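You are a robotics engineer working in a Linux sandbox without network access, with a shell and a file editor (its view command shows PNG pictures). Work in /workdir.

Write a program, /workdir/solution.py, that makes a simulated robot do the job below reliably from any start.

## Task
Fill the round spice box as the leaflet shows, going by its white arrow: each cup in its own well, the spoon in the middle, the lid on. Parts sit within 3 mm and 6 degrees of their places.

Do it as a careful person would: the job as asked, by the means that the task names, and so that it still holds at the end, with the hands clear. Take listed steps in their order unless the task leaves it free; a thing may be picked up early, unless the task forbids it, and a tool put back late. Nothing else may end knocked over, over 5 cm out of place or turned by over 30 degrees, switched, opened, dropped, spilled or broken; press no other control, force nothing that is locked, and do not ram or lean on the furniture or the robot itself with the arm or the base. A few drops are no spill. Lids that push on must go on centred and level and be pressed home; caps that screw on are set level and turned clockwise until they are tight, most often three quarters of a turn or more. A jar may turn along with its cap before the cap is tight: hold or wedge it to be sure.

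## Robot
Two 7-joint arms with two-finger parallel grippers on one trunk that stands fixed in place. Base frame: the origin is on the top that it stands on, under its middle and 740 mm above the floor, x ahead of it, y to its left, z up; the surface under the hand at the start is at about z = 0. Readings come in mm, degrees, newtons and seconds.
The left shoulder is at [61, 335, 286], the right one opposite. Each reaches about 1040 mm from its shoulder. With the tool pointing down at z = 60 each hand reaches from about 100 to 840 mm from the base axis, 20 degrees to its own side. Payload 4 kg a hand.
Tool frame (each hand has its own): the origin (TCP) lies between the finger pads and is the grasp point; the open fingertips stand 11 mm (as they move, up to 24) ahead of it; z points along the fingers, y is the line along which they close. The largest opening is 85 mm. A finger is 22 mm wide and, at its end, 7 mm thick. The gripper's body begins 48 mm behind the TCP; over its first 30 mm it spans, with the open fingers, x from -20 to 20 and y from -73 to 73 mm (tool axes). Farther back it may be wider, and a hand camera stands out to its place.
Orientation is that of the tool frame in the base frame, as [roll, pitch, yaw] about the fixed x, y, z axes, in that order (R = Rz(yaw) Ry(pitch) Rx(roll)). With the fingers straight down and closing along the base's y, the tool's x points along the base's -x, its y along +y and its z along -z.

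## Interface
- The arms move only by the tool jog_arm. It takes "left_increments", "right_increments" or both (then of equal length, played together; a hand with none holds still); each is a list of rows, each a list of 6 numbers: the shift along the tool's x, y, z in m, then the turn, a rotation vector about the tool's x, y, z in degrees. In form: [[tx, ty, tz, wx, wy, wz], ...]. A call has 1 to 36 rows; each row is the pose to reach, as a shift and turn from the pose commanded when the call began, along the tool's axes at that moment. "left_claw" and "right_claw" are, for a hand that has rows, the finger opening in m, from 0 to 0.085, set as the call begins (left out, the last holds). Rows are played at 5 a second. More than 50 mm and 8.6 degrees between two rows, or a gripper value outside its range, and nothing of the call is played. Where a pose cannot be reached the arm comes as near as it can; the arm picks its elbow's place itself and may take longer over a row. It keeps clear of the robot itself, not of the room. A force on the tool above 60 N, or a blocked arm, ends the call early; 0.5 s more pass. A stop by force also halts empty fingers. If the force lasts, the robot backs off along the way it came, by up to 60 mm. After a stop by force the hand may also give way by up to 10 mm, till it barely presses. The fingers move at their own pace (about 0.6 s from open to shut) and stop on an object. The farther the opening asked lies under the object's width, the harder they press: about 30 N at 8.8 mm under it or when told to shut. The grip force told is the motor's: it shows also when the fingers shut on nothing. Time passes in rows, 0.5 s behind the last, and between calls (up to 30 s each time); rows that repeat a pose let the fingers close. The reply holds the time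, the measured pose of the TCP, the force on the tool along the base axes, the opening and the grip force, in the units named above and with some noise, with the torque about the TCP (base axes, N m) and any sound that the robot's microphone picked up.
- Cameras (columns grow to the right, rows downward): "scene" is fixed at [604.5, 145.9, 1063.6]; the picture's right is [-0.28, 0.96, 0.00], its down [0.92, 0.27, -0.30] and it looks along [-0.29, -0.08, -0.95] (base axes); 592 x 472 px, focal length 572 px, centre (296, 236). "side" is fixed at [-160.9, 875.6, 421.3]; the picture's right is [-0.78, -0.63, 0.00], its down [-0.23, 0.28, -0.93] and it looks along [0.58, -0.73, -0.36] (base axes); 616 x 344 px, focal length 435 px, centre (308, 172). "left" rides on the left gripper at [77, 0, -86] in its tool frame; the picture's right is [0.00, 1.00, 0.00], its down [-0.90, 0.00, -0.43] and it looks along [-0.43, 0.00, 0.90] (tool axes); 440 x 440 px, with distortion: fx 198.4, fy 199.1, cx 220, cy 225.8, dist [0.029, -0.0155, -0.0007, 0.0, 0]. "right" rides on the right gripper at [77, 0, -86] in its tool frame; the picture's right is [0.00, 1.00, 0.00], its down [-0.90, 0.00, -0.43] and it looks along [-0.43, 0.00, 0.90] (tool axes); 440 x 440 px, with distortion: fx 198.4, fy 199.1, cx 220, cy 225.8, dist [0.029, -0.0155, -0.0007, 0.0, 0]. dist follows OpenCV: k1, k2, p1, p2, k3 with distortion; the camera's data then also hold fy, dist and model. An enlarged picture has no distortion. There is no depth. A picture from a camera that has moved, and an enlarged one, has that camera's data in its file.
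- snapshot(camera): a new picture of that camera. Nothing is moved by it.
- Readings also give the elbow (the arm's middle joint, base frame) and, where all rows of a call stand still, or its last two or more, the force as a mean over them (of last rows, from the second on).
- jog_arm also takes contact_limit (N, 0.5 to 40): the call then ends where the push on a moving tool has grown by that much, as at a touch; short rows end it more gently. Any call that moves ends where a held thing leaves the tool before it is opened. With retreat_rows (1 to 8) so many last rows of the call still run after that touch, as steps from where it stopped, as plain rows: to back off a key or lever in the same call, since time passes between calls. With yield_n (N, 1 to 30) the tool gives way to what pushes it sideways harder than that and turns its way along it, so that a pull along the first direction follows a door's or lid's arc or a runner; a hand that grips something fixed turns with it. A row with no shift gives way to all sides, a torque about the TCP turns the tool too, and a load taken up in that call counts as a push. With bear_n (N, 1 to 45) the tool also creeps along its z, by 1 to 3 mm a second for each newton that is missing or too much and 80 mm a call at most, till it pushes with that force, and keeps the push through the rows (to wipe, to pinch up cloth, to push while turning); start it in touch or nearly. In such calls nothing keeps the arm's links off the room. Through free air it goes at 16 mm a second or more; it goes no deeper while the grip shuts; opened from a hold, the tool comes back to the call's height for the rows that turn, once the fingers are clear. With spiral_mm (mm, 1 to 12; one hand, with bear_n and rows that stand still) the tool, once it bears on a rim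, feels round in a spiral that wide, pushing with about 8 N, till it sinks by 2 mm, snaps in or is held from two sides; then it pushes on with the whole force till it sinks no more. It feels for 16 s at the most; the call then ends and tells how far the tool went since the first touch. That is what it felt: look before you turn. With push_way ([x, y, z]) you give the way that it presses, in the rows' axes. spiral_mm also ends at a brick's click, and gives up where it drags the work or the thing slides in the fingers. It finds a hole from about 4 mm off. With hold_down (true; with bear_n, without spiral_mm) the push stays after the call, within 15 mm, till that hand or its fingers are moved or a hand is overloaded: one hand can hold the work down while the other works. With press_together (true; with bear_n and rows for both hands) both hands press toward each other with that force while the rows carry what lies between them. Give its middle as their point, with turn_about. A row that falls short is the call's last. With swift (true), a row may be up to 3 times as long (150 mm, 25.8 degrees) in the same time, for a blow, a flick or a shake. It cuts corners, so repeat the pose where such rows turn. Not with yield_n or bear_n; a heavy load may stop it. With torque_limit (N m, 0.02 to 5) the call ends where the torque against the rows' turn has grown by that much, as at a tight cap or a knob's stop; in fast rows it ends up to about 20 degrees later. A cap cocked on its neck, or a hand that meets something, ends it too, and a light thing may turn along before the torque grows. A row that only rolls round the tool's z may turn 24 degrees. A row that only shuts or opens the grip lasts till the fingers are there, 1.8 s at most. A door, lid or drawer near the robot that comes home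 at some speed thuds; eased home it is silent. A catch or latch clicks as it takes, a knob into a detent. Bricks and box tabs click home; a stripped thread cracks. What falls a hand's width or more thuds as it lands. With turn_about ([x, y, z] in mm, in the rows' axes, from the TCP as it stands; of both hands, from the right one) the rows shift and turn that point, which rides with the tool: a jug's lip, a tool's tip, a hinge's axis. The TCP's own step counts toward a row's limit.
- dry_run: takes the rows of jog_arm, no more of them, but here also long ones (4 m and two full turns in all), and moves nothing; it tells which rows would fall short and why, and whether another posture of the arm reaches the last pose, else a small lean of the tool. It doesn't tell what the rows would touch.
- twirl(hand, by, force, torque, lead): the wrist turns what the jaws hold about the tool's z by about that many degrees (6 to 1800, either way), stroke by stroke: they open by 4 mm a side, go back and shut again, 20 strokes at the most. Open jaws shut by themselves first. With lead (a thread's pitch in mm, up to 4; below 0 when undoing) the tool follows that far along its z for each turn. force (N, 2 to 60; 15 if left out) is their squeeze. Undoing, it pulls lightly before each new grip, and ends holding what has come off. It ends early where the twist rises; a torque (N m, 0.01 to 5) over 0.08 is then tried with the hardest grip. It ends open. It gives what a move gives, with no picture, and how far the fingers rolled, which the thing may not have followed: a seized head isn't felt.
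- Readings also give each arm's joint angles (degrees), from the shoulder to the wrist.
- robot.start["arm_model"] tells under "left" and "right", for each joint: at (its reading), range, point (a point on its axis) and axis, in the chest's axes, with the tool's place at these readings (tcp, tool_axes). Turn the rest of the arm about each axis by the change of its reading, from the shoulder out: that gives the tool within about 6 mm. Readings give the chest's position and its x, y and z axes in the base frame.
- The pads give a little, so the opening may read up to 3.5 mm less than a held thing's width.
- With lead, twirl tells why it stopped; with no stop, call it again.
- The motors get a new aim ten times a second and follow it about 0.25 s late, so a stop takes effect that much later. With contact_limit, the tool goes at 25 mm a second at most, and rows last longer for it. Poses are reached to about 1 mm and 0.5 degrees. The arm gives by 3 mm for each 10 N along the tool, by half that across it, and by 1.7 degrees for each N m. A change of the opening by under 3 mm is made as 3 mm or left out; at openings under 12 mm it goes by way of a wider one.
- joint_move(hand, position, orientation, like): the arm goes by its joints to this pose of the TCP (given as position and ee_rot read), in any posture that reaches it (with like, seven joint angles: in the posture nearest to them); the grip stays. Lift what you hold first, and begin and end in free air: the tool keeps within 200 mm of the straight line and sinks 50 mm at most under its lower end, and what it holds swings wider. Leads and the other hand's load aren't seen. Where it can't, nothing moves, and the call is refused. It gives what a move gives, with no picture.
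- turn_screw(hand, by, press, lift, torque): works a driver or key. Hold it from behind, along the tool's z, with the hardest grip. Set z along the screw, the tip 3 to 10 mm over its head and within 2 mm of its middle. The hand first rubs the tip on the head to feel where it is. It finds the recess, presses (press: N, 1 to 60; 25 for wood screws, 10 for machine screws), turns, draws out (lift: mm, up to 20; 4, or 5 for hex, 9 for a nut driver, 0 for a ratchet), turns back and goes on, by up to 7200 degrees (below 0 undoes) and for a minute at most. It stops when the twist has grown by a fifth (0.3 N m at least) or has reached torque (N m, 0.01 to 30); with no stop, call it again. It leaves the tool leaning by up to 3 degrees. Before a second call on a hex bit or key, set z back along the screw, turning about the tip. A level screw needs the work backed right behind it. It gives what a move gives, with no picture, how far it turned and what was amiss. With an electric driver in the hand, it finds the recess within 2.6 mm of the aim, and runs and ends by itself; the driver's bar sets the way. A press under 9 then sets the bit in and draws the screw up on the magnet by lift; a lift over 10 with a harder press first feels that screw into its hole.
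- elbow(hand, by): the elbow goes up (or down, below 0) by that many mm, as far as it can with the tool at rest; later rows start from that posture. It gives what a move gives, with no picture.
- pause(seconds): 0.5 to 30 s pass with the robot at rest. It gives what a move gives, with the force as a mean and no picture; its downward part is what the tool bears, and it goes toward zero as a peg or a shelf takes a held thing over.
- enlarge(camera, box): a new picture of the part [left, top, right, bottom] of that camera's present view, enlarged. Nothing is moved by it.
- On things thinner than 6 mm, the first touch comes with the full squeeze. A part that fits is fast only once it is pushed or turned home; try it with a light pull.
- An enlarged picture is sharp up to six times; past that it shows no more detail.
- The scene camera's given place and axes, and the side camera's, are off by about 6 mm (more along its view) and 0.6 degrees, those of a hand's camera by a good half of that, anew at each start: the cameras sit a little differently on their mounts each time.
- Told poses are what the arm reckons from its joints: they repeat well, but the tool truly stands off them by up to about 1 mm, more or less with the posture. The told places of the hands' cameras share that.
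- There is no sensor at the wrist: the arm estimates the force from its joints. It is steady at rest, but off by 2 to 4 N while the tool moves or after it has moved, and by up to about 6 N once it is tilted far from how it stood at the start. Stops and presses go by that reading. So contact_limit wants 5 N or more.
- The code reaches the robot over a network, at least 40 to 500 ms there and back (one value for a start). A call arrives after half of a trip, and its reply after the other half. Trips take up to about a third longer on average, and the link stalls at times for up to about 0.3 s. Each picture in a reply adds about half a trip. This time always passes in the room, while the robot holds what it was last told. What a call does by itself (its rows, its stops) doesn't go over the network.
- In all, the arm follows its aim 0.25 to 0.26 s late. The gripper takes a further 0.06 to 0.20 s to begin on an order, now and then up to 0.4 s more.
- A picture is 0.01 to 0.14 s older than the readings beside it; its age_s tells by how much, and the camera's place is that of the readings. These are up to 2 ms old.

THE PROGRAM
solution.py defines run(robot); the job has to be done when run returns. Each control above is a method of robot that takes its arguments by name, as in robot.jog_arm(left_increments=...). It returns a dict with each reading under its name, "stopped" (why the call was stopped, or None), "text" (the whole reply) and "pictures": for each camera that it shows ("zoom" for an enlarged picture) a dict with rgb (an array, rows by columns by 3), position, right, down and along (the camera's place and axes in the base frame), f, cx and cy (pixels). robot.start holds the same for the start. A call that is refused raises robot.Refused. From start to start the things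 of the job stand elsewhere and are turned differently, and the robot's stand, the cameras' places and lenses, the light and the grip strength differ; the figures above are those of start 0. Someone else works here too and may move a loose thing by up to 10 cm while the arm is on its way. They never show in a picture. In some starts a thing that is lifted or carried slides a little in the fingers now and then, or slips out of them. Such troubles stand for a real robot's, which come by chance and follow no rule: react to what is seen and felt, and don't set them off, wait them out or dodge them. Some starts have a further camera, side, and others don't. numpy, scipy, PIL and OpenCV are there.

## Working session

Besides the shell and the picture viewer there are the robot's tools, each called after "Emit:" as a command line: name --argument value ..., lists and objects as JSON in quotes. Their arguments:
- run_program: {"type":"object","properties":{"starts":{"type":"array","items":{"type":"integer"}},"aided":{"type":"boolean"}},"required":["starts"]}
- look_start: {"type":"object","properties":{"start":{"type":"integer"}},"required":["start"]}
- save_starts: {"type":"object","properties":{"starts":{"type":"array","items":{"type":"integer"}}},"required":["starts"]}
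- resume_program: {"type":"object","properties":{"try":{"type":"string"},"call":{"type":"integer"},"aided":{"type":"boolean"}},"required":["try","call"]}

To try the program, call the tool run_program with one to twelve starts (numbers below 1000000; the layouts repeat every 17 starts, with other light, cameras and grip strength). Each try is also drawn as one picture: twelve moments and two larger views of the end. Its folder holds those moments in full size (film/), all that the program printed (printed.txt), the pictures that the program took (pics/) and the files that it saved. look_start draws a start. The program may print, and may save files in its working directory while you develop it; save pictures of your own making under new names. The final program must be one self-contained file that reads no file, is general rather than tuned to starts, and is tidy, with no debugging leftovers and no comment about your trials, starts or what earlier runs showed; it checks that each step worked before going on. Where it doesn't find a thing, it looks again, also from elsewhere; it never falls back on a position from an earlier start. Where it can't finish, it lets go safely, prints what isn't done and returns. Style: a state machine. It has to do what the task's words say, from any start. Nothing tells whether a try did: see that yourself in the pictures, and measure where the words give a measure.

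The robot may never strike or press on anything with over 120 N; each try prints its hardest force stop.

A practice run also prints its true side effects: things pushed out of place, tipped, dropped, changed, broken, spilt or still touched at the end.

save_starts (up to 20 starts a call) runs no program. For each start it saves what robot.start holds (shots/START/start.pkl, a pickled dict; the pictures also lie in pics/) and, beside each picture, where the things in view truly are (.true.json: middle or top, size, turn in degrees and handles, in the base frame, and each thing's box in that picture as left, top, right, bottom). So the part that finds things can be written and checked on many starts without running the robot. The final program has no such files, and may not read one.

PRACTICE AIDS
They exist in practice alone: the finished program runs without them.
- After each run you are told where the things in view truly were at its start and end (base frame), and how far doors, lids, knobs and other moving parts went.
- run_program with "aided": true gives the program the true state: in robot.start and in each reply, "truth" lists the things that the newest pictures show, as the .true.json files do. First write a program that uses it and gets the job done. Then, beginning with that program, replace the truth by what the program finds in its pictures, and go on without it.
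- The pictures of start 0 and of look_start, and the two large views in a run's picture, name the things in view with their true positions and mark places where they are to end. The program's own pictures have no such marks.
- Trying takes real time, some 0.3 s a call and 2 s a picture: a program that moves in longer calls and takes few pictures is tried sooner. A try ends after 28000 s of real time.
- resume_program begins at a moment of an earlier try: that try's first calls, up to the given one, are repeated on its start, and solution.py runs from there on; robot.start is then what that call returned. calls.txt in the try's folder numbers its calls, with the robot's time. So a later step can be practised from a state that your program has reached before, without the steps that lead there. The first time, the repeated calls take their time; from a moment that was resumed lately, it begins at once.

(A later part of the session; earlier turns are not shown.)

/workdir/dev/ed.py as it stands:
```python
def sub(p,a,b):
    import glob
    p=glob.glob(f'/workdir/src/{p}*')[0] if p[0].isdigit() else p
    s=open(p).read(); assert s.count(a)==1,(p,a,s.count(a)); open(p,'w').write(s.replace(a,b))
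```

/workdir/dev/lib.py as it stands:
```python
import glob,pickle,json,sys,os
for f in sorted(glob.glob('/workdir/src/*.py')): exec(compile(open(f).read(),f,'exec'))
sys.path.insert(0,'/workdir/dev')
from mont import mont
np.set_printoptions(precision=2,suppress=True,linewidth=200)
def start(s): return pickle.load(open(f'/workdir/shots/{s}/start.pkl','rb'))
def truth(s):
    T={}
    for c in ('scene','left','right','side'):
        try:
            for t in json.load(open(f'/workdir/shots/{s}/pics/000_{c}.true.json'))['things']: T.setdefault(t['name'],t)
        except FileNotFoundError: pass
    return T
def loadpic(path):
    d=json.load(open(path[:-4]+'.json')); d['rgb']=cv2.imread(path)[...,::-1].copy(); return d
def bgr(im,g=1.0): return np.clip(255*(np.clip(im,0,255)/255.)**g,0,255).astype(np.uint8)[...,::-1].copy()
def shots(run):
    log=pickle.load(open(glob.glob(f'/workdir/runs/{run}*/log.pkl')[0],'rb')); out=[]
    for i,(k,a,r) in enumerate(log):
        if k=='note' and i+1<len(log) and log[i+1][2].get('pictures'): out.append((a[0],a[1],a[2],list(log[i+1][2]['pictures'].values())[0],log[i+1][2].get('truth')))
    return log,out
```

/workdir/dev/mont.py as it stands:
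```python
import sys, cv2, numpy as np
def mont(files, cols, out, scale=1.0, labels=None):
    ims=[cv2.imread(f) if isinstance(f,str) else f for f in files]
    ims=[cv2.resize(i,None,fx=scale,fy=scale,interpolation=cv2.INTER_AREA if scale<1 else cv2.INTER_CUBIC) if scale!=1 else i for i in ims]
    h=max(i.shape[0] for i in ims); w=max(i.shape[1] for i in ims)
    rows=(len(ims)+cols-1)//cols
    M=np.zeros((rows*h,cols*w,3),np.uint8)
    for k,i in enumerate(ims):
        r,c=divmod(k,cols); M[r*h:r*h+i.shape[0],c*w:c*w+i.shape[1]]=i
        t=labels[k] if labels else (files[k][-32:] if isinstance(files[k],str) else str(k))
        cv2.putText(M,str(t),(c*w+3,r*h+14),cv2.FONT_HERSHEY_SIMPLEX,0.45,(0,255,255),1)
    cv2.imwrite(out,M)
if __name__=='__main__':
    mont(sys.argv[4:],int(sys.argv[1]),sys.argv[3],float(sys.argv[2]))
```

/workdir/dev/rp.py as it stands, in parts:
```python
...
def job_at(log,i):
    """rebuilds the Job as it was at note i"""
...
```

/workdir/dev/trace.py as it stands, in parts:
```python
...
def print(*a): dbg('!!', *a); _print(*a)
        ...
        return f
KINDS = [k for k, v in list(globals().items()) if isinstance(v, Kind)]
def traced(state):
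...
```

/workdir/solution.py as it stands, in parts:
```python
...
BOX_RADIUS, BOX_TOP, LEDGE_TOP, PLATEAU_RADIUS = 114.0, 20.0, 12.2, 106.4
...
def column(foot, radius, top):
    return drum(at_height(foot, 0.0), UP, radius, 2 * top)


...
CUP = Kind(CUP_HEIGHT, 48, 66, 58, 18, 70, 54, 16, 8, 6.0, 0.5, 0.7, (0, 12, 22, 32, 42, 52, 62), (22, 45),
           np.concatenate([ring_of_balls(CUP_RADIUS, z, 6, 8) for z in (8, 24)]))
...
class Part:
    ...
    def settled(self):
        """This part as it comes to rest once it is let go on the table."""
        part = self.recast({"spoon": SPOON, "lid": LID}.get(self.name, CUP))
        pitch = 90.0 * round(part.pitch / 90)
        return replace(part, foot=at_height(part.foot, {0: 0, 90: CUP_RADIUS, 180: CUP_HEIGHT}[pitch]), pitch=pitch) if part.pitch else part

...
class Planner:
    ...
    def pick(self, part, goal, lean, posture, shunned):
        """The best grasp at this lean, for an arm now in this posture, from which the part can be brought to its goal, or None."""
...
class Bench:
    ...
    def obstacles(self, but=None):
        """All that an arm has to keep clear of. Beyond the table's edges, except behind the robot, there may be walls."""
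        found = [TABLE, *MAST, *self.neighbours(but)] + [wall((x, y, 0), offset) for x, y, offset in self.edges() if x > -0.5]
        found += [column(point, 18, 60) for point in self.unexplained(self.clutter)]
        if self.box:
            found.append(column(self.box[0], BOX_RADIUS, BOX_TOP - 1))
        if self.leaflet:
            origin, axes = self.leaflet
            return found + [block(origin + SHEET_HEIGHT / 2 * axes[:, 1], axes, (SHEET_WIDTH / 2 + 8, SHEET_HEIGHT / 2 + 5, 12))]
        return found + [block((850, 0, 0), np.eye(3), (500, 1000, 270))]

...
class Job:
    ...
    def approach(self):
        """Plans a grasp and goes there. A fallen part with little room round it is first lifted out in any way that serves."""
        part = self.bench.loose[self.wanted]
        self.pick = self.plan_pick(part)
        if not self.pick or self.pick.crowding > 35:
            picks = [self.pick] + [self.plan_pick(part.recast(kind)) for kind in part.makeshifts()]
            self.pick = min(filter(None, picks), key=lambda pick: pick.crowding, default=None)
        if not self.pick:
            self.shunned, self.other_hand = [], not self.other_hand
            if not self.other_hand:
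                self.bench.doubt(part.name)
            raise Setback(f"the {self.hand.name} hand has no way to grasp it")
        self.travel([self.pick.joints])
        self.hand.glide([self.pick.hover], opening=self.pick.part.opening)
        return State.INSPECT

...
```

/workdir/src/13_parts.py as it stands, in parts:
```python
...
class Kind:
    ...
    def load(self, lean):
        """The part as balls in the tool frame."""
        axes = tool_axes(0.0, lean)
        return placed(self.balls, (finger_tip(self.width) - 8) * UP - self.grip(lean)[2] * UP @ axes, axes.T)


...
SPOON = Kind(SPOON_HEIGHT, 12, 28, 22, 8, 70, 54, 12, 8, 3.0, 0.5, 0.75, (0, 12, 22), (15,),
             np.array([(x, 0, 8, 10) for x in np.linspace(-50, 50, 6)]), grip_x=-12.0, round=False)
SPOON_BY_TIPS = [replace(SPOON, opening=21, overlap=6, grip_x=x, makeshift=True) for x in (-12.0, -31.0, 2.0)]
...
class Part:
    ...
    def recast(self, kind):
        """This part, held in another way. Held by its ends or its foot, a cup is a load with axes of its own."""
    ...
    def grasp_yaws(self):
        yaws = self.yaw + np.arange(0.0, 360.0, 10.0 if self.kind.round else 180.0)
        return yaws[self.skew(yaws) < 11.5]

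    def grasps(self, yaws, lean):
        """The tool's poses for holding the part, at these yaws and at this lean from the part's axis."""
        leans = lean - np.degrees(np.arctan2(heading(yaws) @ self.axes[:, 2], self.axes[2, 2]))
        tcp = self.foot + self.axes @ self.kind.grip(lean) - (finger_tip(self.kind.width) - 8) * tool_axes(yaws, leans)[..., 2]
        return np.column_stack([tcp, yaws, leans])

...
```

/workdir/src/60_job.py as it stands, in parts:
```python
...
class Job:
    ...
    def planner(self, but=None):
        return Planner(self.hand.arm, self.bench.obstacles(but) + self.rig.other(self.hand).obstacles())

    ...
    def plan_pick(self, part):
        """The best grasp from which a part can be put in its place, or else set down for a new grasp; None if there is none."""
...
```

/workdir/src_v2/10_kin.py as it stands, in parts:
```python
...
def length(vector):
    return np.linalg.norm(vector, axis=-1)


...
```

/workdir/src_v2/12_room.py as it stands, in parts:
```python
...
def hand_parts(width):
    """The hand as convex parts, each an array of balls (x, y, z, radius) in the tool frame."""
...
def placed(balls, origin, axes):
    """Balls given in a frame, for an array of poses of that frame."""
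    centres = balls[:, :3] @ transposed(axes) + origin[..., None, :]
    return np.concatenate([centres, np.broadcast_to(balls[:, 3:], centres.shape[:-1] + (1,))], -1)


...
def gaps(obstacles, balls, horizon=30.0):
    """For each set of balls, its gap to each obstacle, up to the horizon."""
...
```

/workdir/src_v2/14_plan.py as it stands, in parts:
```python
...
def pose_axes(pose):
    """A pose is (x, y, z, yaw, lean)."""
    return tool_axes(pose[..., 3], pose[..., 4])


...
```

```bash
cd /workdir; cat src/24_find.py
```

```text
# ---------------------------------------------------------------- finding things by colour

CELL, LIKELY = 2.5, 0.4
WORK_AREA = np.array([(-300.0, -800.0), (850.0, 800.0)])


def tones_of(colours):
    red, green, blue = np.moveaxis(np.log(colours + 6), -1, 0)
    return np.stack([(red + green + blue) / 3, red - green, (red + green) / 2 - blue], -1)


def likeness(tones, tone, spread=(0.35, 0.15, 0.2)):
    return np.exp(-0.5 * (((tones - np.float32(tone)) / np.float32(spread)) ** 2).sum(-1))


def table_like(tones):
    return (tones[..., 1] < 0.05) & (np.abs(tones[..., 2] - 0.05) < 0.2) & (tones[..., 0] > -0.8)


class Survey(View):
    """A wide view, with its tones taken against the table and with what stands in front of the table blanked out."""

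    def __init__(self, picture, mount, blocking, bodies):
        super().__init__(picture, mount, blocking)
        self.open = np.ones(self.image.shape[:2], np.float32)
        for balls in bodies:
            self.blank(balls)
        self.tones = tones_of(self.image)
        spots = self.grid(0.0, 12.0)[0].reshape(-1, 3)
        tones = self.colours(spots[self.sees(spots)], self.tones)
        tones = tones[(tones[:, 0] > 4.1) & (np.abs(tones[:, 2]) < 0.3)]
        self.useful = len(tones) > 50
        if self.useful:
            self.table_tone = np.median(tones[tones[:, 1] < np.quantile(tones[:, 1], 0.08) + 0.05], 0)
            self.tones -= self.table_tone

    def blank(self, balls):
        """Blanks out the convex hull of some balls."""
        depth = (balls[:, :3] - self.position) @ self.axes[:, 2]
        balls = balls[depth > balls[:, 3] + 4]
        if len(balls):
            rims = balls[:, None, :3] + balls[:, None, 3:] * circle(1, 12)[0] @ self.axes.T
            pixels = np.clip(self.project(rims.reshape(-1, 3)), -9000, 9000).astype(np.int32)
            cv2.fillConvexPoly(self.open, cv2.convexHull(pixels), 0.0)

    def clear(self, points):
        return self.shows(points) & (self.colours(points, self.open) > 0.5)

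    def sees(self, points):
        """Which points are seen from far enough above."""
        toward = self.position - points
        return self.clear(points) & (toward[..., 2] > 0.38 * length(toward))

    def covers(self, feet):
        """Which of these places are seen well enough for a cup to be found there."""
        tops = at_height(feet, CUP_HEIGHT)
        return self.sees(tops[..., None, :] + circle(CUP_RADIUS, 4)[0]).all(-1) & (self.grain(tops) < 2.4)

    def grid(self, z, cell=CELL):
        """Points over the part of the work area in view, at one height."""
        border = self.on_level(self.size * np.array([(u, v) for u in (0, 0.5, 1) for v in (0, 0.5, 1)]), z)[:, :2]
        near = np.clip(border, self.position[:2] - 2.4 * self.position[2], self.position[:2] + 2.4 * self.position[2])
        low, high = np.clip([near.min(0), near.max(0)], *WORK_AREA)
        x, y = np.meshgrid(np.arange(low[0], high[0] + 2 * cell, cell), np.arange(low[1], high[1] + 2 * cell, cell), indexing="ij")
        points = np.stack([x, y, np.full_like(x, z)], -1)
        return points, self.sees(points)

    def from_above(self, z):
        """Points of a level grid, the tones that are seen there, and which of them are in view."""
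        points, seen = self.grid(z)
        return points, self.colours(points, self.tones), seen


def disc_mean(values, radius, inner=0.0):
    steps = np.arange(-int(radius / CELL), int(radius / CELL) + 1) * CELL
    distance = np.hypot(*np.meshgrid(steps, steps))
    kernel = np.float32((distance <= radius) & (distance >= inner))
    return cv2.filter2D(np.float32(values), -1, kernel / kernel.sum(), borderType=cv2.BORDER_CONSTANT)


def all_round(values, radius, count=12):
    """The values found at this distance from each cell, for each of several directions."""
    shifts = circle(radius / CELL, count)[0]
    return np.array([cv2.warpAffine(values, np.float32([[1, 0, y], [0, 1, x]]), values.shape[1::-1]) for x, y, _ in shifts])


def peaks(score, points, count, least):
    """The highest local maxima as (score, point)."""
    score = np.float32(score)
    found = np.argwhere((score == cv2.dilate(score, np.ones((13, 13), np.uint8))) & (score > least))
    return sorted(((float(score[i, j]), points[i, j]) for i, j in found), key=lambda peak: -peak[0])[:count]


def table_points(view):
    """Points of the table top, well inside its edges, as far as this view shows it."""
    points, tones, seen = view.from_above(0.0)
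    solid = disc_mean(table_like(cv2.blur(tones, (3, 3))) & seen, 25) > 0.98
    labels = ndimage.label(solid)[0]
    large = np.flatnonzero(np.bincount(labels.ravel())[1:] * CELL ** 2 > 80 ** 2) + 1
    return points[np.isin(labels, large)][:, :2]


def fit_box(view, filled, origin, axes, sigmas, reaches, obstacles, least):
    """The pose of the box near a guess, turned by some wells if that fits clearly better, and the share of its outline found."""
    shape = box_shape(filled)
    origin, axes, share = fit_body([view], shape, origin, axes, sigmas, reaches, obstacles, least=least)
    best = max((fit_body([view], shape, origin, turn_z(yaw) @ axes, sigmas / 6, reaches[-1:], obstacles, least=least)
                for yaw in range(45, 360, 45)), key=lambda fit: fit[2])
    return best if share and best[2] > share + 0.12 else (origin, axes, share)


def find_box(view, filled, obstacles, known):
    """The pose of the box and the share of its outline that was found, or None. A known pose is kept unless another is clearly better."""
    points, tones, seen = view.from_above(BOX_TOP - 4)
    wood = likeness(tones, WOOD, (0.6, 0.2, 0.25)) * seen
    score = (disc_mean(wood, 105) / np.maximum(disc_mean(seen, 105), 0.45)
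             - 2 * disc_mean(wood, 132, 120) / np.maximum(disc_mean(seen, 132, 120), 0.3))
    yaws, guesses = np.arange(0.0, 360.0, 4.0), []
    arrow = np.array([(26, -6, 0), (26, 6, 0), (31, 0, 0), (38, 0, 0)]) @ transposed(turn_z(yaws))
    shifts = np.array([(x, y, 0) for x in (-5, 0, 5) for y in (-5, 0, 5)])
    for _, centre in peaks(score, points, 2, 0.2):
        spots = at_height(centre, BOX_TOP) + shifts[:, None, None] + arrow
        white = likeness(view.colours(spots, view.tones), (0.55, 0.17, 0.1), (0.45, 0.12, 0.15)).mean(-1) * view.shows(spots, 15).all(-1)
        if white.max() > 0.3:
            guesses.append((at_height(centre, 0), turn_z(yaws[ndimage.gaussian_filter1d(white.max(0), 2, mode="wrap").argmax()])))
    fits = [fit_box(view, filled, *guess, np.array([15, 15, 8, 0, 0, 8]), (12, 8, 6, 4, 3), obstacles, 130)
            for guess in guesses + [known] * bool(known and guesses)]
    return max(fits, key=lambda fit: fit[2] + 0.12 * bool(known and fit is fits[-1]), default=None)


def white_discs(tones):
    """How much each cell looks like the middle of an even, pale disc that darkens toward its rim all round."""
    light = np.ascontiguousarray(tones[..., 0])
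    smooth = cv2.blur(light, (3, 3))
    inside = disc_mean(smooth, 13)
    rim = np.min([all_round(light, radius, 16) for radius in (20, 21.5, 23, 24.5)], 0)
    drop = np.sort(np.minimum(all_round(smooth, 14, 16), inside) - rim, 0)[:8]
    even = np.exp(-0.5 * (disc_mean(smooth ** 2, 13) - inside ** 2) / 0.06 ** 2)
    return np.clip(drop / 0.1, 0, 1).mean(0) * even * disc_mean(likeness(tones, SPICES[WHITE], (0.5, 0.1, 0.14)), 15)


def find_cups(view, spices, z):
    """Likely cups of these spices, standing at about this height, as (score, part)."""
    points, tones, seen = view.from_above(z + CUP_HEIGHT - 1)
    inside = disc_mean(tones, 15)
    contrast = np.max([np.abs(all_round(tones, radius) - inside) @ np.float32([1, 2, 2]) for radius in (22, 24.5, 27)], 0)
    bounded = np.clip(np.sort(contrast, 0)[1] / 0.25, 0, 1)
    found = []
    for spice in spices:
        if spice == WHITE:
            score = np.maximum(white_discs(tones), 0) ** 1.5
        else:
            like = likeness(tones, SPICES[spice])
            filled = np.sort(all_round(like, 16.5), 0)[2]
            spilling = np.sort(all_round(like * likeness(tones, inside, (0.12, 0.08, 0.1)), 25.5), 0)[6:].mean(0)
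            score = np.sqrt(np.maximum(disc_mean(like, 15) * filled, 0)) * bounded * (1 - spilling)
        score *= disc_mean(seen, 22) > 0.7
        found += [(value, Part(spice, CUP, at_height(point, z))) for value, point in peaks(score, points, 4, LIKELY)]
    return found


def find_spoons(view, z):
    """Likely spoons, lying at about this height, as (score, part)."""
    points, tones, seen = view.from_above(z + BOWL[2])
    gold = likeness(tones, GOLD, (0.6, 0.15, 0.3)) * seen
    yaws = np.arange(0.0, 360.0, 5.0)
    results = []
    for value, bowl in peaks(disc_mean(gold, 10) - 2 * disc_mean(gold, 21, 15), points, 5, 0.15):
        lanes = np.array([[(-x, y, 3) for x in np.linspace(25, 62, 8)] for y in (0, -12, 12)])
        tan = likeness(view.colours(bowl + lanes @ transposed(turn_z(yaws))[:, None], view.tones), HANDLE, (0.45, 0.12, 0.15)).mean(-1)
        handle = ndimage.gaussian_filter1d(tan[:, 0] - tan[:, 1:].mean(1), 1, mode="wrap")
        yaw = yaws[handle.argmax()]
        results.append((1.2 * np.sqrt(value * max(handle.max(), 0)), Part("spoon", SPOON, bowl - turn_z(yaw) @ BOWL, yaw)))
    return results


def find_lids(view, z):
    """Likely lids, lying at about this height, as (score, part): a wooden knob with nothing like it nearby."""
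    points, tones, seen = view.from_above(z + LID_HEIGHT - 6)
    knob = likeness(tones, KNOB, (0.5, 0.18, 0.22)) * seen
    score = disc_mean(knob, 11) - 2 * disc_mean(knob, 34, 22)
    return [(value, Part("lid", LID, at_height(point, z))) for value, point in peaks(score, points, 4, LIKELY)]


def find_parts(view, names, z=None):
    """Likely parts of these names as (score, part), at their usual heights or all at the height z."""
    spices = [name for name in names if name in SPICES]
    found = find_cups(view, spices, TRAY_FLOOR / 2 if z is None else z) if spices else []
    found += find_spoons(view, SPOON_REST if z is None else z) if "spoon" in names else []
    found += find_lids(view, z or 0.0) if "lid" in names else []
    fitted = []
    for score, part in found:
        if score > LIKELY:
            foot, axes, share = fit_body([view], shape_of(part), part.foot, turn_z(part.yaw), np.array([6, 6, 2, 0, 0, 6]), (6, 4, 3, 2))
            fitted.append((score * min(1.0, share / 0.25), replace(part, foot=foot, yaw=bearing(axes[:, 0]))))
    return fitted


def spice_of(view, part, table_tone):
    """The spice that a close view shows in a cup."""
    tones = tones_of(view.colours(part.top + circle(10, 12, -2.0)[0] @ part.axes.T)) - table_tone
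    return max(SPICES, key=lambda spice: likeness(np.median(tones, 0), SPICES[spice], (0.7, 0.15, 0.2)))


def measure(views, part, obstacles, tipped=False):
    """A part as close views show it near where it is thought to be. With `tipped` it is sought at other tilts and heights too."""
    guesses, sigmas = [(part.foot, part.axes)], np.array([5, 5, 6, 2, 2, 5])
    if tipped:
        ray = (views[0].position - part.top) / (views[0].position - part.top)[2]
        tilts = [np.eye(3)] + [turn(heading(yaw), tilt) for tilt in part.kind.tilts for yaw in np.arange(0.0, 360.0, 45.0)]
        guesses = [(part.top + rise * ray - part.kind.height * (tilt @ part.axes)[:, 2], tilt @ part.axes) for tilt in tilts for rise in (-12, 0, 14)]
        sigmas = np.array([10, 10, 12, 12, 12, 12])
    fits = [fit_body(views, shape_of(part), *guess, sigmas, (9, 6, 4, 3, 2)[not tipped:], obstacles) for guess in guesses]
    foot, axes, share = fit_body(views, shape_of(part), *max(fits, key=lambda fit: fit[2])[:2], sigmas, (4, 3, 2, 1.5, 1), obstacles)
    return replace(part.posed(foot, axes), share=share)


def measure_held(view, part, frame):
    """The foot and axes of a part between the pads, where it can only slide and tip in the x-z plane of this frame."""
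    def fit(foot, axes):
        return fit_body([view], shape_of(part), foot, axes, np.array([3, 0.7, 4, 1, 6, 1]), (6, 4, 3, 2, 1.5, 1), frame=frame)

    best = fit(*fit(part.foot, part.axes)[:2])
    slides = [(shift, 0, 0, 0, tip, 0) for shift in (0, 5, -5) for tip in (0, 7, -7) if shift or tip] + [(0, 0, -4, 0, 0, 0)]
    for slide in np.array(slides, float) if best[2] < 0.88 else ():
        other = fit(*fit(*moved(part.foot, part.axes, frame, slide))[:2])
        best = other if other[2] > best[2] + (0.12 if slide[2] else 0.05) else best
    return best[:2] if best[2] > part.kind.least_share else (part.foot, part.axes)


class EdgeMap:
    """How clearly an edge runs within a few millimetres of each pixel of a view, for each of eight directions."""

    def __init__(self, view, point):
        self.view, self.maps = view, []
        blur = max(0.75 / view.grain(point), 0.7)
        slopes = blur * np.stack(np.gradient(cv2.GaussianBlur(np.log(view.image.mean(-1) + 12), (0, 0), blur))[::-1], -1)
        for x, y, _ in heading(np.arange(8) * 22.5):
            clarity = np.float32(np.clip((np.abs(slopes @ (y, -x)) - 1.5 * np.abs(slopes @ (x, y))) / 0.04, 0, 1))
            self.maps.append(cv2.GaussianBlur(cv2.dilate(clarity, np.ones((int(4 * blur) | 1,) * 2, np.uint8)), (0, 0), 1.3 * blur))
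        self.maps = np.pad(self.maps, ((0, 0), (1, 1), (1, 1)), constant_values=0.3)

    def at(self, pixels, angles):
        columns, rows = np.moveaxis(np.clip(pixels + 1, 0, self.view.size + 1).astype(int), -1, 0)
        return self.maps[np.round(angles / 22.5).astype(int) % 8, rows, columns]

    def round_blobs(self, middles):
        """How well edges enclose each point, at about the size of a cup."""
        angles = np.arange(16)[:, None] * 22.5
        offsets = (heading(angles) * np.array([17, 21, 25, 29])[:, None])[..., :2] / self.view.grain(middles)[:, None, None, None]
        return self.at(self.view.project(middles)[:, None, None] + offsets, angles + 90).max(-1).mean(-1)

    def along(self, points, tangents):
        pixels = self.view.project(points)
        return self.at(pixels, bearing(self.view.project(points + tangents) - pixels))

    def cups(self, middles, axes):
        """How well edges follow the outline of a cup with these axes round each point."""
        feet = middles - CUP_HEIGHT / 2 * axes[:, 2]
        points, tangents, seen = cup_edges((self.view.position - feet) @ axes, 12)
        return (self.along(feet[:, None] + points @ axes.T, tangents @ axes.T) * seen).sum(1) / seen.sum(1)


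def find_bare_cup(views, spice, middles, table_tone, obstacles):
    """A cup at any tilt with its middle near one of these points, by its edges in several views."""
    maps, promise = [EdgeMap(view, middles.mean(0)) for view in views], 0
    for view, edges in zip(views, maps):
        tones = tones_of(view.colours(middles[:, None] + circle(11, 8)[0] @ view.axes.T)) - table_tone
        coloured = np.maximum(likeness(tones, STEEL, (9, 0.1, 0.2)), likeness(tones, SPICES[spice], (9, 0.1, 0.2)))
        promise = promise + edges.round_blobs(middles) * (0.4 + 0.6 * coloured.mean(1))
    middles = middles[np.argsort(-promise)[:1200]]
    tilts = [turn_z(yaw) @ turn_y(pitch) for pitch, step in ((0, 360), (22, 45), (45, 30), (68, 22.5), (90, 15))
             for yaw in np.arange(0.0, 360.0 - 180 * (pitch == 90), step)]
    scores, fits = np.array([sum(edges.cups(middles, axes) for edges in maps) for axes in tilts]), []
    for _ in range(12):
        tilt, index = np.unravel_index(scores.argmax(), scores.shape)
        scores[np.ix_(np.abs(np.array(tilts)[..., 2] @ tilts[tilt][:, 2]) > 0.85, length(middles - middles[index]) < 14)] = 0
        fits.append(fit_body(views, bare_cup_shape, middles[index] - CUP_HEIGHT / 2 * tilts[tilt][:, 2], tilts[tilt],
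                             np.array([6, 6, 6, 12, 12, 12]), (6, 5, 4, 3, 2, 1.5), obstacles))
    foot, axes, share = max(fits, key=lambda fit: fit[2])
    return Part(spice, CUP, foot, share=share).posed(foot, axes)


def best_confirmed(views, name, kind, poses, scores, obstacles):
    """Fits a part from the few best of many rated poses (foot, yaw, pitch) and gives the best fit."""
    fits = []
    for _ in range(6):
        pose = poses[scores.argmax()]
        scores = np.where(length(poses - pose) < 16, 0, scores)
        fits.append(fit_body(views, shape_of(Part(name, kind, pose[:3])), pose[:3], turn_z(pose[3]) @ turn_y(pose[4]),
                             np.array([6, 6, 6, 12, 12, 12]), (6, 5, 4, 3, 2, 1.5), obstacles))
    foot, axes, share = max(fits, key=lambda fit: fit[2])
    return Part(name, kind, foot, share=share).posed(foot, axes)


def find_fallen_lid(views, spots, box_origin):
    """The lid over one of these spots, level or with one side up on the box, by its edges in several views."""
    poses = np.concatenate([np.column_stack([spots + LID_RADIUS * np.sin(np.radians(pitch)) * UP, bearing(spots - box_origin),
                                             np.full(len(spots), pitch)]) for pitch in (0, 4, 10, 13)])
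    rows, axes = lid_shape(UP)[60:180:3], transposed(turn_z(poses[:, 3]) @ turn_y(poses[:, 4]))
    scores = sum(EdgeMap(view, spots.mean(0)).along(poses[:, None, :3] + rows[:, :3] @ axes, rows[:, 10:] @ axes).mean(1) for view in views)
    return best_confirmed(views, "lid", LID, poses, scores, ())


def find_fallen_spoon(views, spots, table_tone, obstacles):
    """The spoon at any tilt over these spots: where several views agree on its bowl, and from there on its handle."""
    def agreement(points, tone, spread):
        return np.mean([view.colours(points, np.float32(likeness(tones_of(view.image) - table_tone, tone, spread))) for view in views], 0)

    bowls = (spots[:, None] + np.arange(8, 66, 4)[:, None] * UP).reshape(-1, 3)
    gold = agreement(bowls[:, None] + np.concatenate([circle(6, 6)[0], circle(18, 6)[0]]), GOLD, (0.6, 0.15, 0.3))
    gold = gold[:, :6].mean(1) - 0.7 * gold[:, 6:].mean(1)
    order = np.argsort(-gold)[:150]
    index, yaws, pitches = (each.ravel() for each in np.meshgrid(order, np.arange(0, 360, 10), np.arange(-60, 61, 10)))
    axes = turn_z(yaws) @ turn_y(pitches)
    feet = bowls[index] - axes @ BOWL
    handle = np.array([(x, y, 6) for x in (-35, -22, -9, 3) for y in (-3, 3)])
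    tan = agreement(feet[:, None] + handle @ transposed(axes), HANDLE, (0.45, 0.12, 0.15)).mean(1)
    return best_confirmed(views, "spoon", SPOON, np.column_stack([feet, yaws, pitches]), gold[index] * tan, obstacles)


def openness(views, part, table_tone, obstacles):
    """How much the top end of a cup looks like its spice (toward 1) or like bare steel (toward -1); 0 if it is not seen."""
    face = part.top + np.concatenate([circle(radius, 12)[0] for radius in (6, 12, 17)]) @ part.axes.T
    tones = [tones_of(view.colours(face[~hidden(view, face, obstacles)])) for view in views
             if (view.position - part.top) @ part.axes[:, 2] > 0.2 * length(view.position - part.top) and not hidden(view, face, obstacles).all()]
    if not tones:
        return 0.0
    tones = np.concatenate(tones) - table_tone
    spice, steel = np.array(SPICES[part.name]) - (0.4, 0, 0), np.array(STEEL)
    way = (spice - steel) * (0.15, 1, 1)
    return float(np.clip(np.median(2 * (tones - steel) @ way / ((spice - steel) @ way) - 1), -1, 1))


def find_clutter(view):
    """Places where something stands that is neither table nor bare metal."""
    points, tones, seen = view.from_above(CUP_HEIGHT)
    warm = seen & (tones[..., 1] + tones[..., 2] > 0.3)
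    uneven = disc_mean(tones[..., 2] ** 2, 15) - disc_mean(tones[..., 2], 15) ** 2 > 0.04 ** 2
    return points[::12, ::12][disc_mean(warm & uneven, 25)[::12, ::12] > 0.6]


def sheet_axes(yaw):
    """The axes of a leaflet that leans back toward this bearing."""
    return turn_z(yaw - 90) @ turn((1, 0, 0), SHEET_SLOPE)


def find_leaflet(view):
    """The pose of the leaflet and how well its print and edges fit, or None."""
    dark = np.concatenate([circle(radius, 7, centre=np.array(centre))[0] for centre, radius in DARK_DISCS])
    paper = np.array([(x, y, 0) for x in (-200, -97, 50, 192) for y in (10, 30, 112)] + [(-200, 150, 0), (-105, 235, 0), (0, 235, 0)])
    front = np.array([(x, -25, 0) for x in np.linspace(-100, 190, 6)])
    paper_like = likeness(view.tones, (0.4, 0.16, 0.06), (0.4, 0.08, 0.12))
    dark_like = likeness(view.tones, (-0.45, 0.38, 0.28), (0.45, 0.25, 0.3)) * (1 - paper_like)
    maps = [cv2.GaussianBlur(np.float32(like), (0, 0), 1.5) for like in (dark_like, paper_like, table_like(view.tones))]

    def scores(feet, yaw):
        spots = [dark @ sheet_axes(yaw).T, paper @ sheet_axes(yaw).T, front @ turn_z(yaw - 90).T]
        total = 1.0
        for offsets, like in zip(spots, maps):
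            points = feet[:, None] + offsets
            seen = view.clear(points)
            total = total * (view.colours(points, like) * seen).sum(1) / np.maximum(seen.sum(1), 0.55 * len(offsets))
        return total * ((view.position - feet) @ sheet_axes(yaw)[:, 2] > 30)

    points, seen = view.grid(0.0, 16.0)
    feet = points.reshape(-1, 3)
    feet = feet[(length(feet) > 200) & (feet[:, 0] > 0) & view.shows(feet, -60)]
    tries = [(feet[np.abs(wrapped(bearing(feet) - yaw)) < 55], yaw) for yaw in np.arange(-90.0, 91.0, 6.0)]
    tries = [(scores(feet, yaw), feet, yaw) for feet, yaw in tries if len(feet)]
    if not tries:
        return None
    score, feet, yaw = max(tries, key=lambda attempt: attempt[0].max())
    origin, axes, share = fit_body([view], sheet_shape, feet[score.argmax()], sheet_axes(yaw),
                                   np.array([20, 20, 5, 0, 0, 5]), (20, 14, 10, 6, 4))
    return origin, axes, share * min(1.0, score.max() / 0.2)


def read_panel(view, origin, axes):
    """From the leaflet's last panel: the spice of each well and the spoon's turn from the arrow, or None."""
    origin, axes, share = fit_body([view], panel_shape, origin, axes, np.array([20, 20, 8, 0, 0, 0]), (20, 12, 8, 5, 3, 2), frame=axes)
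    if share < 0.6 or not view.clear(origin + circle(PANEL_RADIUS - 5, 12, centre=PANEL)[0] @ axes.T).all():
        return None

    def tones_at(distance, angles, radius):
        patch = np.concatenate([circle(radius, 8)[0], circle(radius / 2, 4)[0]])
        spots = PANEL + distance * PANEL_RADIUS / BOX_RADIUS * heading(angles)[:, None] + patch
        return np.median(view.colours(origin + spots @ axes.T, view.tones), 1)

    yaws, sides = np.arange(0.0, 360.0, 45.0), np.array([-90.0, 90.0])
    arrow = yaws[(tones_at(31, yaws, 2) @ (1, -1, -1)).argmax()]
    yellows = tones_at(BOWL[0], arrow + sides, 3)[:, 2]
    dots, spices = ((tones - tones.mean(0)) / tones.std(0)
                    for tones in (tones_at(WELL_RING, arrow + WELL_ANGLES, 5), np.array(list(SPICES.values()))))
    unlikeness = length(dots[:, None] - spices)
    wells, matches = linear_sum_assignment(unlikeness)
    misfits = unlikeness[wells, matches]
    swaps = unlikeness[:, matches] + unlikeness[:, matches].T - misfits - misfits[:, None]
    if misfits.max() > 1.4 or swaps[np.triu_indices(8, 1)].min() < 0.3 or np.ptp(yellows) < 0.04:
        return None
    return [list(SPICES)[match] for match in matches], sides[yellows.argmax()]
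```

```bash
cd /workdir; cat dev/sh.py; cat src/12_room.py; ls runs/027_start343 runs/027_start343/film; cat dev/rp.py
```

```text
exec(open('/workdir/dev/lib.py').read())
def load(run): return pickle.load(open(glob.glob(f'/workdir/runs/{run}/log.pkl')[0],'rb'))
def pics(log,a=0,b=None):
    st=None
    for i,(k,ar,r) in enumerate(log):
        if k=='note': st=ar
        elif r.get('pictures') and k!='start' and i>=a and (b is None or i<=b): yield i,st,list(r['pictures'].values())[0],r.get('truth')
if __name__=='__main__':
    log=load(sys.argv[1]); P=list(pics(log,int(sys.argv[2]),int(sys.argv[3])))[:int(sys.argv[4]) if len(sys.argv)>4 else 8]
    mont([cv2.resize(bgr(p[2]['rgb']),(340,340),interpolation=cv2.INTER_AREA) for p in P],4,'pics/m.png',labels=[f'{p[0]} {p[1][0]} {p[1][1]}' for p in P])


# ---------------------------------------------------------------- bodies and obstacles

def finger_tip(width):
    """How far the fingertips stand ahead of the TCP at this opening."""
    return min(24.0, np.sqrt(57.0 ** 2 - (width / 2 - 5.0) ** 2) - 32.0)


def hand_parts(width):
    """The hand as convex parts, each an array of balls (x, y, z, radius) in the tool frame."""
    tip, half = finger_tip(width), width / 2
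    parts = []
    for side in (-1, 1):
        parts.append([(x, side * (half + y), tip - 2, 2) for x in (-9, 0, 9) for y in (2, 5)]
                     + [(x, side * (half + 7), tip - z, 6) for x in (-6, 6) for z in (12, 22, 32)])
        parts.append([(x, side * (half + y), tip - 47, 11) for x in (-8, 8) for y in (10, 22)]
                     + [(0, side * (half + 22 + k * (36 - half)), tip - 47 - k * (39 + tip), 16) for k in (0.3, 0.65, 1)])
    parts.append([(0, y, -68, 22) for y in (-22, 0, 22)])
    parts.append([(-44, y, z, 16) for y in (-8, 8) for z in (-90, -112)])
    parts.append([(80, 0, -100, 23), (55, 0, -113, 10)])
    parts.append([(57, y, -150, 26) for y in (-26, 0, 26)])
    parts.append([(0, 0, z, radius) for z, radius in ((-120, 42), (-150, 42), (-185, 44), (-220, 48), (-260, 52))])
    return [np.array(part, float) for part in parts]


def placed(balls, origin, axes):
    """Balls given in a frame, for an array of poses of that frame."""
    centres = balls[:, :3] @ transposed(axes) + origin[..., None, :]
    return np.concatenate([centres, np.broadcast_to(balls[:, 3:], centres.shape[:-1] + (1,))], -1)


def link_balls(points):
    """Balls along the upper arm (the first six) and the forearm."""
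    shoulder, elbow, wrist = (points[..., i, None, :] for i in (1, 3, 5))
    upper = shoulder + np.linspace(0, 1, 7)[:-1, None] * (elbow - shoulder)
    fore = elbow + np.linspace(0, 1, 6)[:, None] * (wrist - elbow)
    centres = np.concatenate([upper, fore], -2)
    radii = np.array([72, 68, 52, 50, 52, 66, 70, 62, 48, 46, 56, 60], float)
    return np.concatenate([centres, np.broadcast_to(radii[:, None], centres.shape[:-1] + (1,))], -1)


def drum(centre, axis, radius, height):
    return "drum", (centre, axis, radius, height)


def column(foot, radius, top):
    return drum(at_height(foot, 0.0), UP, radius, 2 * top)


def block(centre, axes, half_size):
    return "block", (np.array(centre, float), axes, np.array(half_size, float))


def rod(start, end, radius):
    return "rod", (np.array(start, float), np.array(end, float), radius)


def wall(normal, offset):
    return "wall", (np.array(normal, float), offset)


def gripper_blocks(tcp, axes, width):
    """The fingers and the palm, as they stand in the way of the hand's own camera."""
    pieces = ((12, 4, 20, 21), (14, 8, 32, 18), (20, 17, 62, 26))
    return [block(tcp - 70 * axes[:, 2], axes, (20, 75, 24))] + [
        block(tcp + axes @ (0, side * (width / 2 + y), finger_tip(width) - back), axes, (x, y + 0.7, z))
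        for side in (-1, 1) for x, y, back, z in pieces]


def distance_to(obstacle, points):
    kind, shape = obstacle
    if kind == "wall":
        return shape[1] - points @ shape[0]
    if kind == "rod":
        start, end, radius = shape
        share = np.clip((points - start) @ (end - start) / max(length(end - start) ** 2, 1e-9), 0, 1)
        return length(points - start - share[..., None] * (end - start)) - radius
    if kind == "drum":
        centre, axis, radius, height = shape
        along = (points - centre) @ axis
        beyond = np.stack([length(points - centre - along[..., None] * axis) - radius, np.abs(along) - height / 2], -1)
    else:
        beyond = np.abs((points - shape[0]) @ shape[1]) - shape[2]
    return length(np.maximum(beyond, 0)) + np.minimum(beyond.max(-1), 0)


def gaps(obstacles, balls, horizon=30.0):
    """For each set of balls, its gap to each obstacle, up to the horizon."""
    sets = balls.reshape(-1, *balls.shape[-2:])
    result = np.full((len(sets), len(obstacles) + 1), horizon)
    for first in range(0, sets.shape[1], 6):
        group = sets[:, first:first + 6]
        middle = group[..., :3].mean(1)
        size = (length(group[..., :3] - middle[:, None]) + group[..., 3]).max(1)
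        for i, obstacle in enumerate(obstacles):
            near = np.flatnonzero(distance_to(obstacle, middle) - size < horizon)
            if len(near):
                gap = (distance_to(obstacle, group[near, :, :3]) - group[near, :, 3]).min(1)
                result[near, i] = np.minimum(result[near, i], gap)
    return result.reshape(balls.shape[:-2] + (-1,))


def crowding(gap):
    """A cost that grows as the gaps along the last axis close, and soars once one is shut."""
    return (40 * np.exp(-np.maximum(gap, 0) / 5) + np.where(gap < 0, BLOCKED - 50 * gap, 0)).sum(-1)


BLOCKED = 1000.0
TABLE = wall(-UP, 0.0)
MAST_BALLS = [np.array(balls, float) for balls in ([(0, 0, 45, 50), (0, 0, 60, 50)], [(-95, 0, 104, 30), (45, 0, 104, 30)],
                                                   [(0, 0, 110, 26), (-245, 0, 1000, 26)])]
MAST = [column((0, 0, 0), 56, 75), block((-28, 0, 104), np.eye(3), (97, 36, 23)), rod((0, 0, 110), (-245, 0, 1000), 28)]
runs/027_start343:
calls.txt
film
film.png
log.pkl
out.txt
pics
printed.txt
solution.py

runs/027_start343/film:
00_0s.png
01_56s.png
02_111s.png
03_181s.png
04_282s.png
05_411s.png
06_517s.png
07_676s.png
08_834s.png
09_1014s.png
10_1262s.png
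11_1445s.png
exec(open('/workdir/dev/sh.py').read().split("if __name__")[0])
import time
class Fake:
    Refused=Exception
    def __init__(s,st): s.start=st
def replay(log,a=0,b=10**6):
    """yields (index, state note, view, truth, rig) for each picture"""
    rig=Rig(Fake(log[0][2])); st=None
    if a==0:
        for c in ('scene','left','right'): yield 0,None,rig.survey(rig.hands.get(c),log[0][2]['pictures'][c]),log[0][2].get('truth'),rig
    for i,(k,ar,r) in enumerate(log):
        if k=='note': st=ar
        elif k!='start':
            if 'left_position' in r: rig.readings=r
            if a<=i<=b and k in('snapshot','enlarge'):
                h=rig.hands.get(ar['camera'])
                if h and len(st)>3: h.camera.remount(st[3]['mounts'][h.name])
                yield i,st,(rig.survey(h,r['pictures'][ar['camera']]) if k=='snapshot' else View(r['pictures']['zoom'],h.camera.mount if h else np.zeros(6),h.gripper() if h else ())),r.get('truth'),rig
def job_at(log,i):
    """rebuilds the Job as it was at note i"""
    st=log[i][1]; d=st[3]; j=Job(Fake(log[0][2])); j.rig.readings=d['readings']
    for n,h in j.rig.hands.items(): h.camera.remount(d['mounts'][n]); h.aim=(h.position,h.axes); h.parked=True
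    j.bench.__dict__.update({k:v for k,v in d['bench'].items() if k!='rig'})
    un=lambda p: p and Part(p[0],globals()[p[1]],*p[2:])
    j.bench.loose={p[0]:un(p) for p in d['parts']}; j.held=un(d['held']); j.grip=d['grip']; j.shunned=d['shunned']; j.wanted=st[1]; j.hand=j.rig.hands[st[2]]
    return j
```

```bash
cd /workdir; export OMP_NUM_THREADS=1; cat dev/lib.py | head -20; python3 dev/sh.py 027_start343 900 922 8
```

```text
import glob,pickle,json,sys,os
for f in sorted(glob.glob('/workdir/src/*.py')): exec(compile(open(f).read(),f,'exec'))
sys.path.insert(0,'/workdir/dev')
from mont import mont
np.set_printoptions(precision=2,suppress=True,linewidth=200)
def start(s): return pickle.load(open(f'/workdir/shots/{s}/start.pkl','rb'))
def truth(s):
    T={}
    for c in ('scene','left','right','side'):
        try:
            for t in json.load(open(f'/workdir/shots/{s}/pics/000_{c}.true.json'))['things']: T.setdefault(t['name'],t)
        except FileNotFoundError: pass
    return T
def loadpic(path):
    d=json.load(open(path[:-4]+'.json')); d['rgb']=cv2.imread(path)[...,::-1].copy(); return d
def bgr(im,g=1.0): return np.clip(255*(np.clip(im,0,255)/255.)**g,0,255).astype(np.uint8)[...,::-1].copy()
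def shots(run):
    log=pickle.load(open(glob.glob(f'/workdir/runs/{run}*/log.pkl')[0],'rb')); out=[]
    for i,(k,a,r) in enumerate(log):
        if k=='note' and i+1<len(log) and log[i+1][2].get('pictures'): out.append((a[0],a[1],a[2],list(log[i+1][2]['pictures'].values())[0],log[i+1][2].get('truth')))
```

View /workdir/pics/m.png

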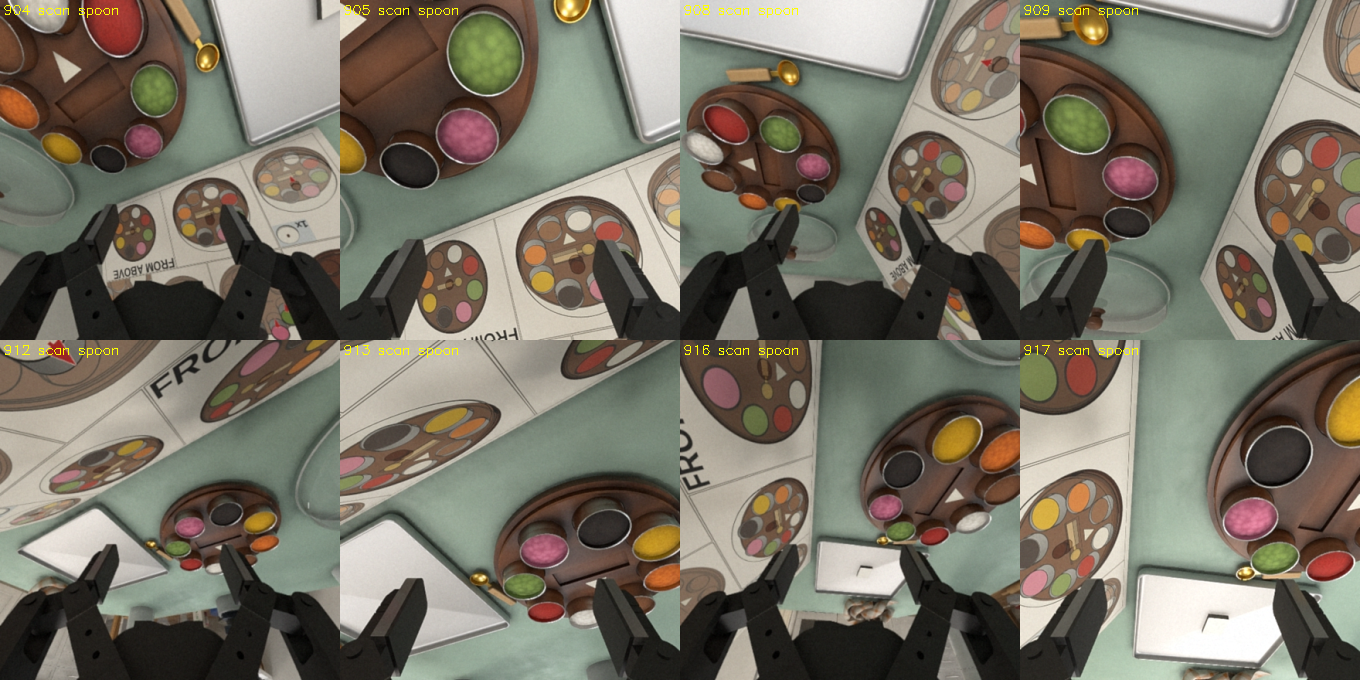

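```bash
cd /workdir; export OMP_NUM_THREADS=1; cat > /tmp/t.py <<'E'
exec(open('/workdir/dev/rp.py').read())
log=load('027_start343')
j=job_at(log,921)
p=j.bench.loose['spoon']; print(p.foot,p.yaw,p.pitch,j.bench.box[0], length((p.foot-j.bench.box[0])[:2]))
pl=j.planner('spoon')
for kind in [SPOON]+SPOON_BY_TIPS:
    q=p.recast(kind)
    for lean in (0,12,-12):
        g=q.grasps(q.grasp_yaws(),lean)
        balls=placed(np.concatenate(hand_parts(q.opening)),g[:,:3],pose_axes(g))
        G=gaps(pl.obstacles,balls)
        print(kind.grip_x,kind.opening,lean,[(int(r.argmin()),round(r.min(),1),np.sort(r)[1].round(1)) for r in G])
    pk=j.plan_pick(q); print('   ->',pk and (pk.crowding,pk.cost))
for i,o in enumerate(pl.obstacles): 
    if i in (0,4,5,6,7,8,9,10,11) or i>len(pl.obstacles)-9: print(i,o[0],o[1][0])
E
python3 /tmp/t.py
```

```text
[361.95  68.82   0.87] 14.042484983976802 0.0 [355.48 -59.76   0.  ] 128.74080909192682
-12.0 28 0 [(26, np.float64(-10.5), np.float64(2.1)), (26, np.float64(-10.5), np.float64(2.1))]
-12.0 28 12 [(26, np.float64(-10.3), np.float64(1.5)), (26, np.float64(-9.1), np.float64(1.5))]
-12.0 28 -12 [(26, np.float64(-9.1), np.float64(1.5)), (26, np.float64(-10.3), np.float64(1.5))]
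   -> None
-12.0 21 0 [(26, np.float64(-7.1), np.float64(5.0)), (26, np.float64(-7.1), np.float64(5.0))]
-12.0 21 12 [(26, np.float64(-6.9), np.float64(3.5)), (26, np.float64(-7.0), np.float64(3.9))]
-12.0 21 -12 [(26, np.float64(-7.0), np.float64(3.9)), (26, np.float64(-6.9), np.float64(3.5))]
   -> None
-31.0 21 0 [(26, np.float64(-8.3), np.float64(-0.1)), (26, np.float64(-8.3), np.float64(-0.1))]
-31.0 21 12 [(26, np.float64(-8.3), np.float64(-1.7)), (26, np.float64(-8.2), np.float64(0.2))]
-31.0 21 -12 [(26, np.float64(-8.2), np.float64(0.2)), (26, np.float64(-8.3), np.float64(-1.7))]
   -> None
2.0 21 0 [(26, np.float64(-5.1), np.float64(4.2)), (26, np.float64(-5.1), np.float64(4.2))]
2.0 21 12 [(26, np.float64(-4.3), np.float64(7.2)), (26, np.float64(-4.4), np.float64(4.1))]
2.0 21 -12 [(26, np.float64(-4.4), np.float64(4.1)), (26, np.float64(-4.3), np.float64(7.2))]
   -> None
0 wall [-0. -0. -1.]
4 drum [385.33  12.41  24.  ]
5 drum [427.62 -29.83  24.  ]
6 drum [427.65 -89.61  24.  ]
7 drum [ 385.41 -131.9    24.  ]
8 drum [ 325.63 -131.93   24.  ]
9 drum [283.34 -89.68  24.  ]
10 drum [283.31 -29.91  24.  ]
11 drum [325.56  12.38  24.  ]
25 drum [366.24 464.05   0.  ]
26 drum [355.48 -59.76   0.  ]
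27 block [614.47 -25.9  131.44]
28 drum [  60.43 -330.18    0.  ]
29 rod [  57.04 -334.34  285.6 ]
30 rod [  19.   -303.57  703.57]
31 rod [ 259.1  -496.11  639.29]
32 rod [ 259.24 -496.62  389.79]
```

```bash
cd /workdir; export OMP_NUM_THREADS=1; python3 - <<'E'
exec(open('dev/ed.py').read())
sub('13','pitch = 90.0 * round(part.pitch / 90)\n','pitch = 90.0 * round(part.pitch / 90) * (part.kind is CUP)\n')
sub('50','found.append(column(self.box[0], BOX_RADIUS, BOX_TOP - 1))','found += [column(self.box[0], BOX_RADIUS, LEDGE_TOP), column(self.box[0], PLATEAU_RADIUS, BOX_TOP - 1)]')
sub('60','key=lambda pick: pick.crowding, default=None)','key=lambda pick: pick.crowding + 15 * pick.part.kind.makeshift, default=None)')
sub('dev/trace.py',"KINDS = [k for","for i, k in enumerate(SPOON_BY_TIPS): globals()[f'SPOON_TIP{i}'] = k\nKINDS = [k for")
E
(cat src/*.py dev/trace.py dev/inj_slip.py; echo "WHICH, SPAN = {'spoon': 3}, (0.5, 1.0)") > solution.py; python3 -c "import solution"; rm -f out.txt
```

```text
(no output)
```

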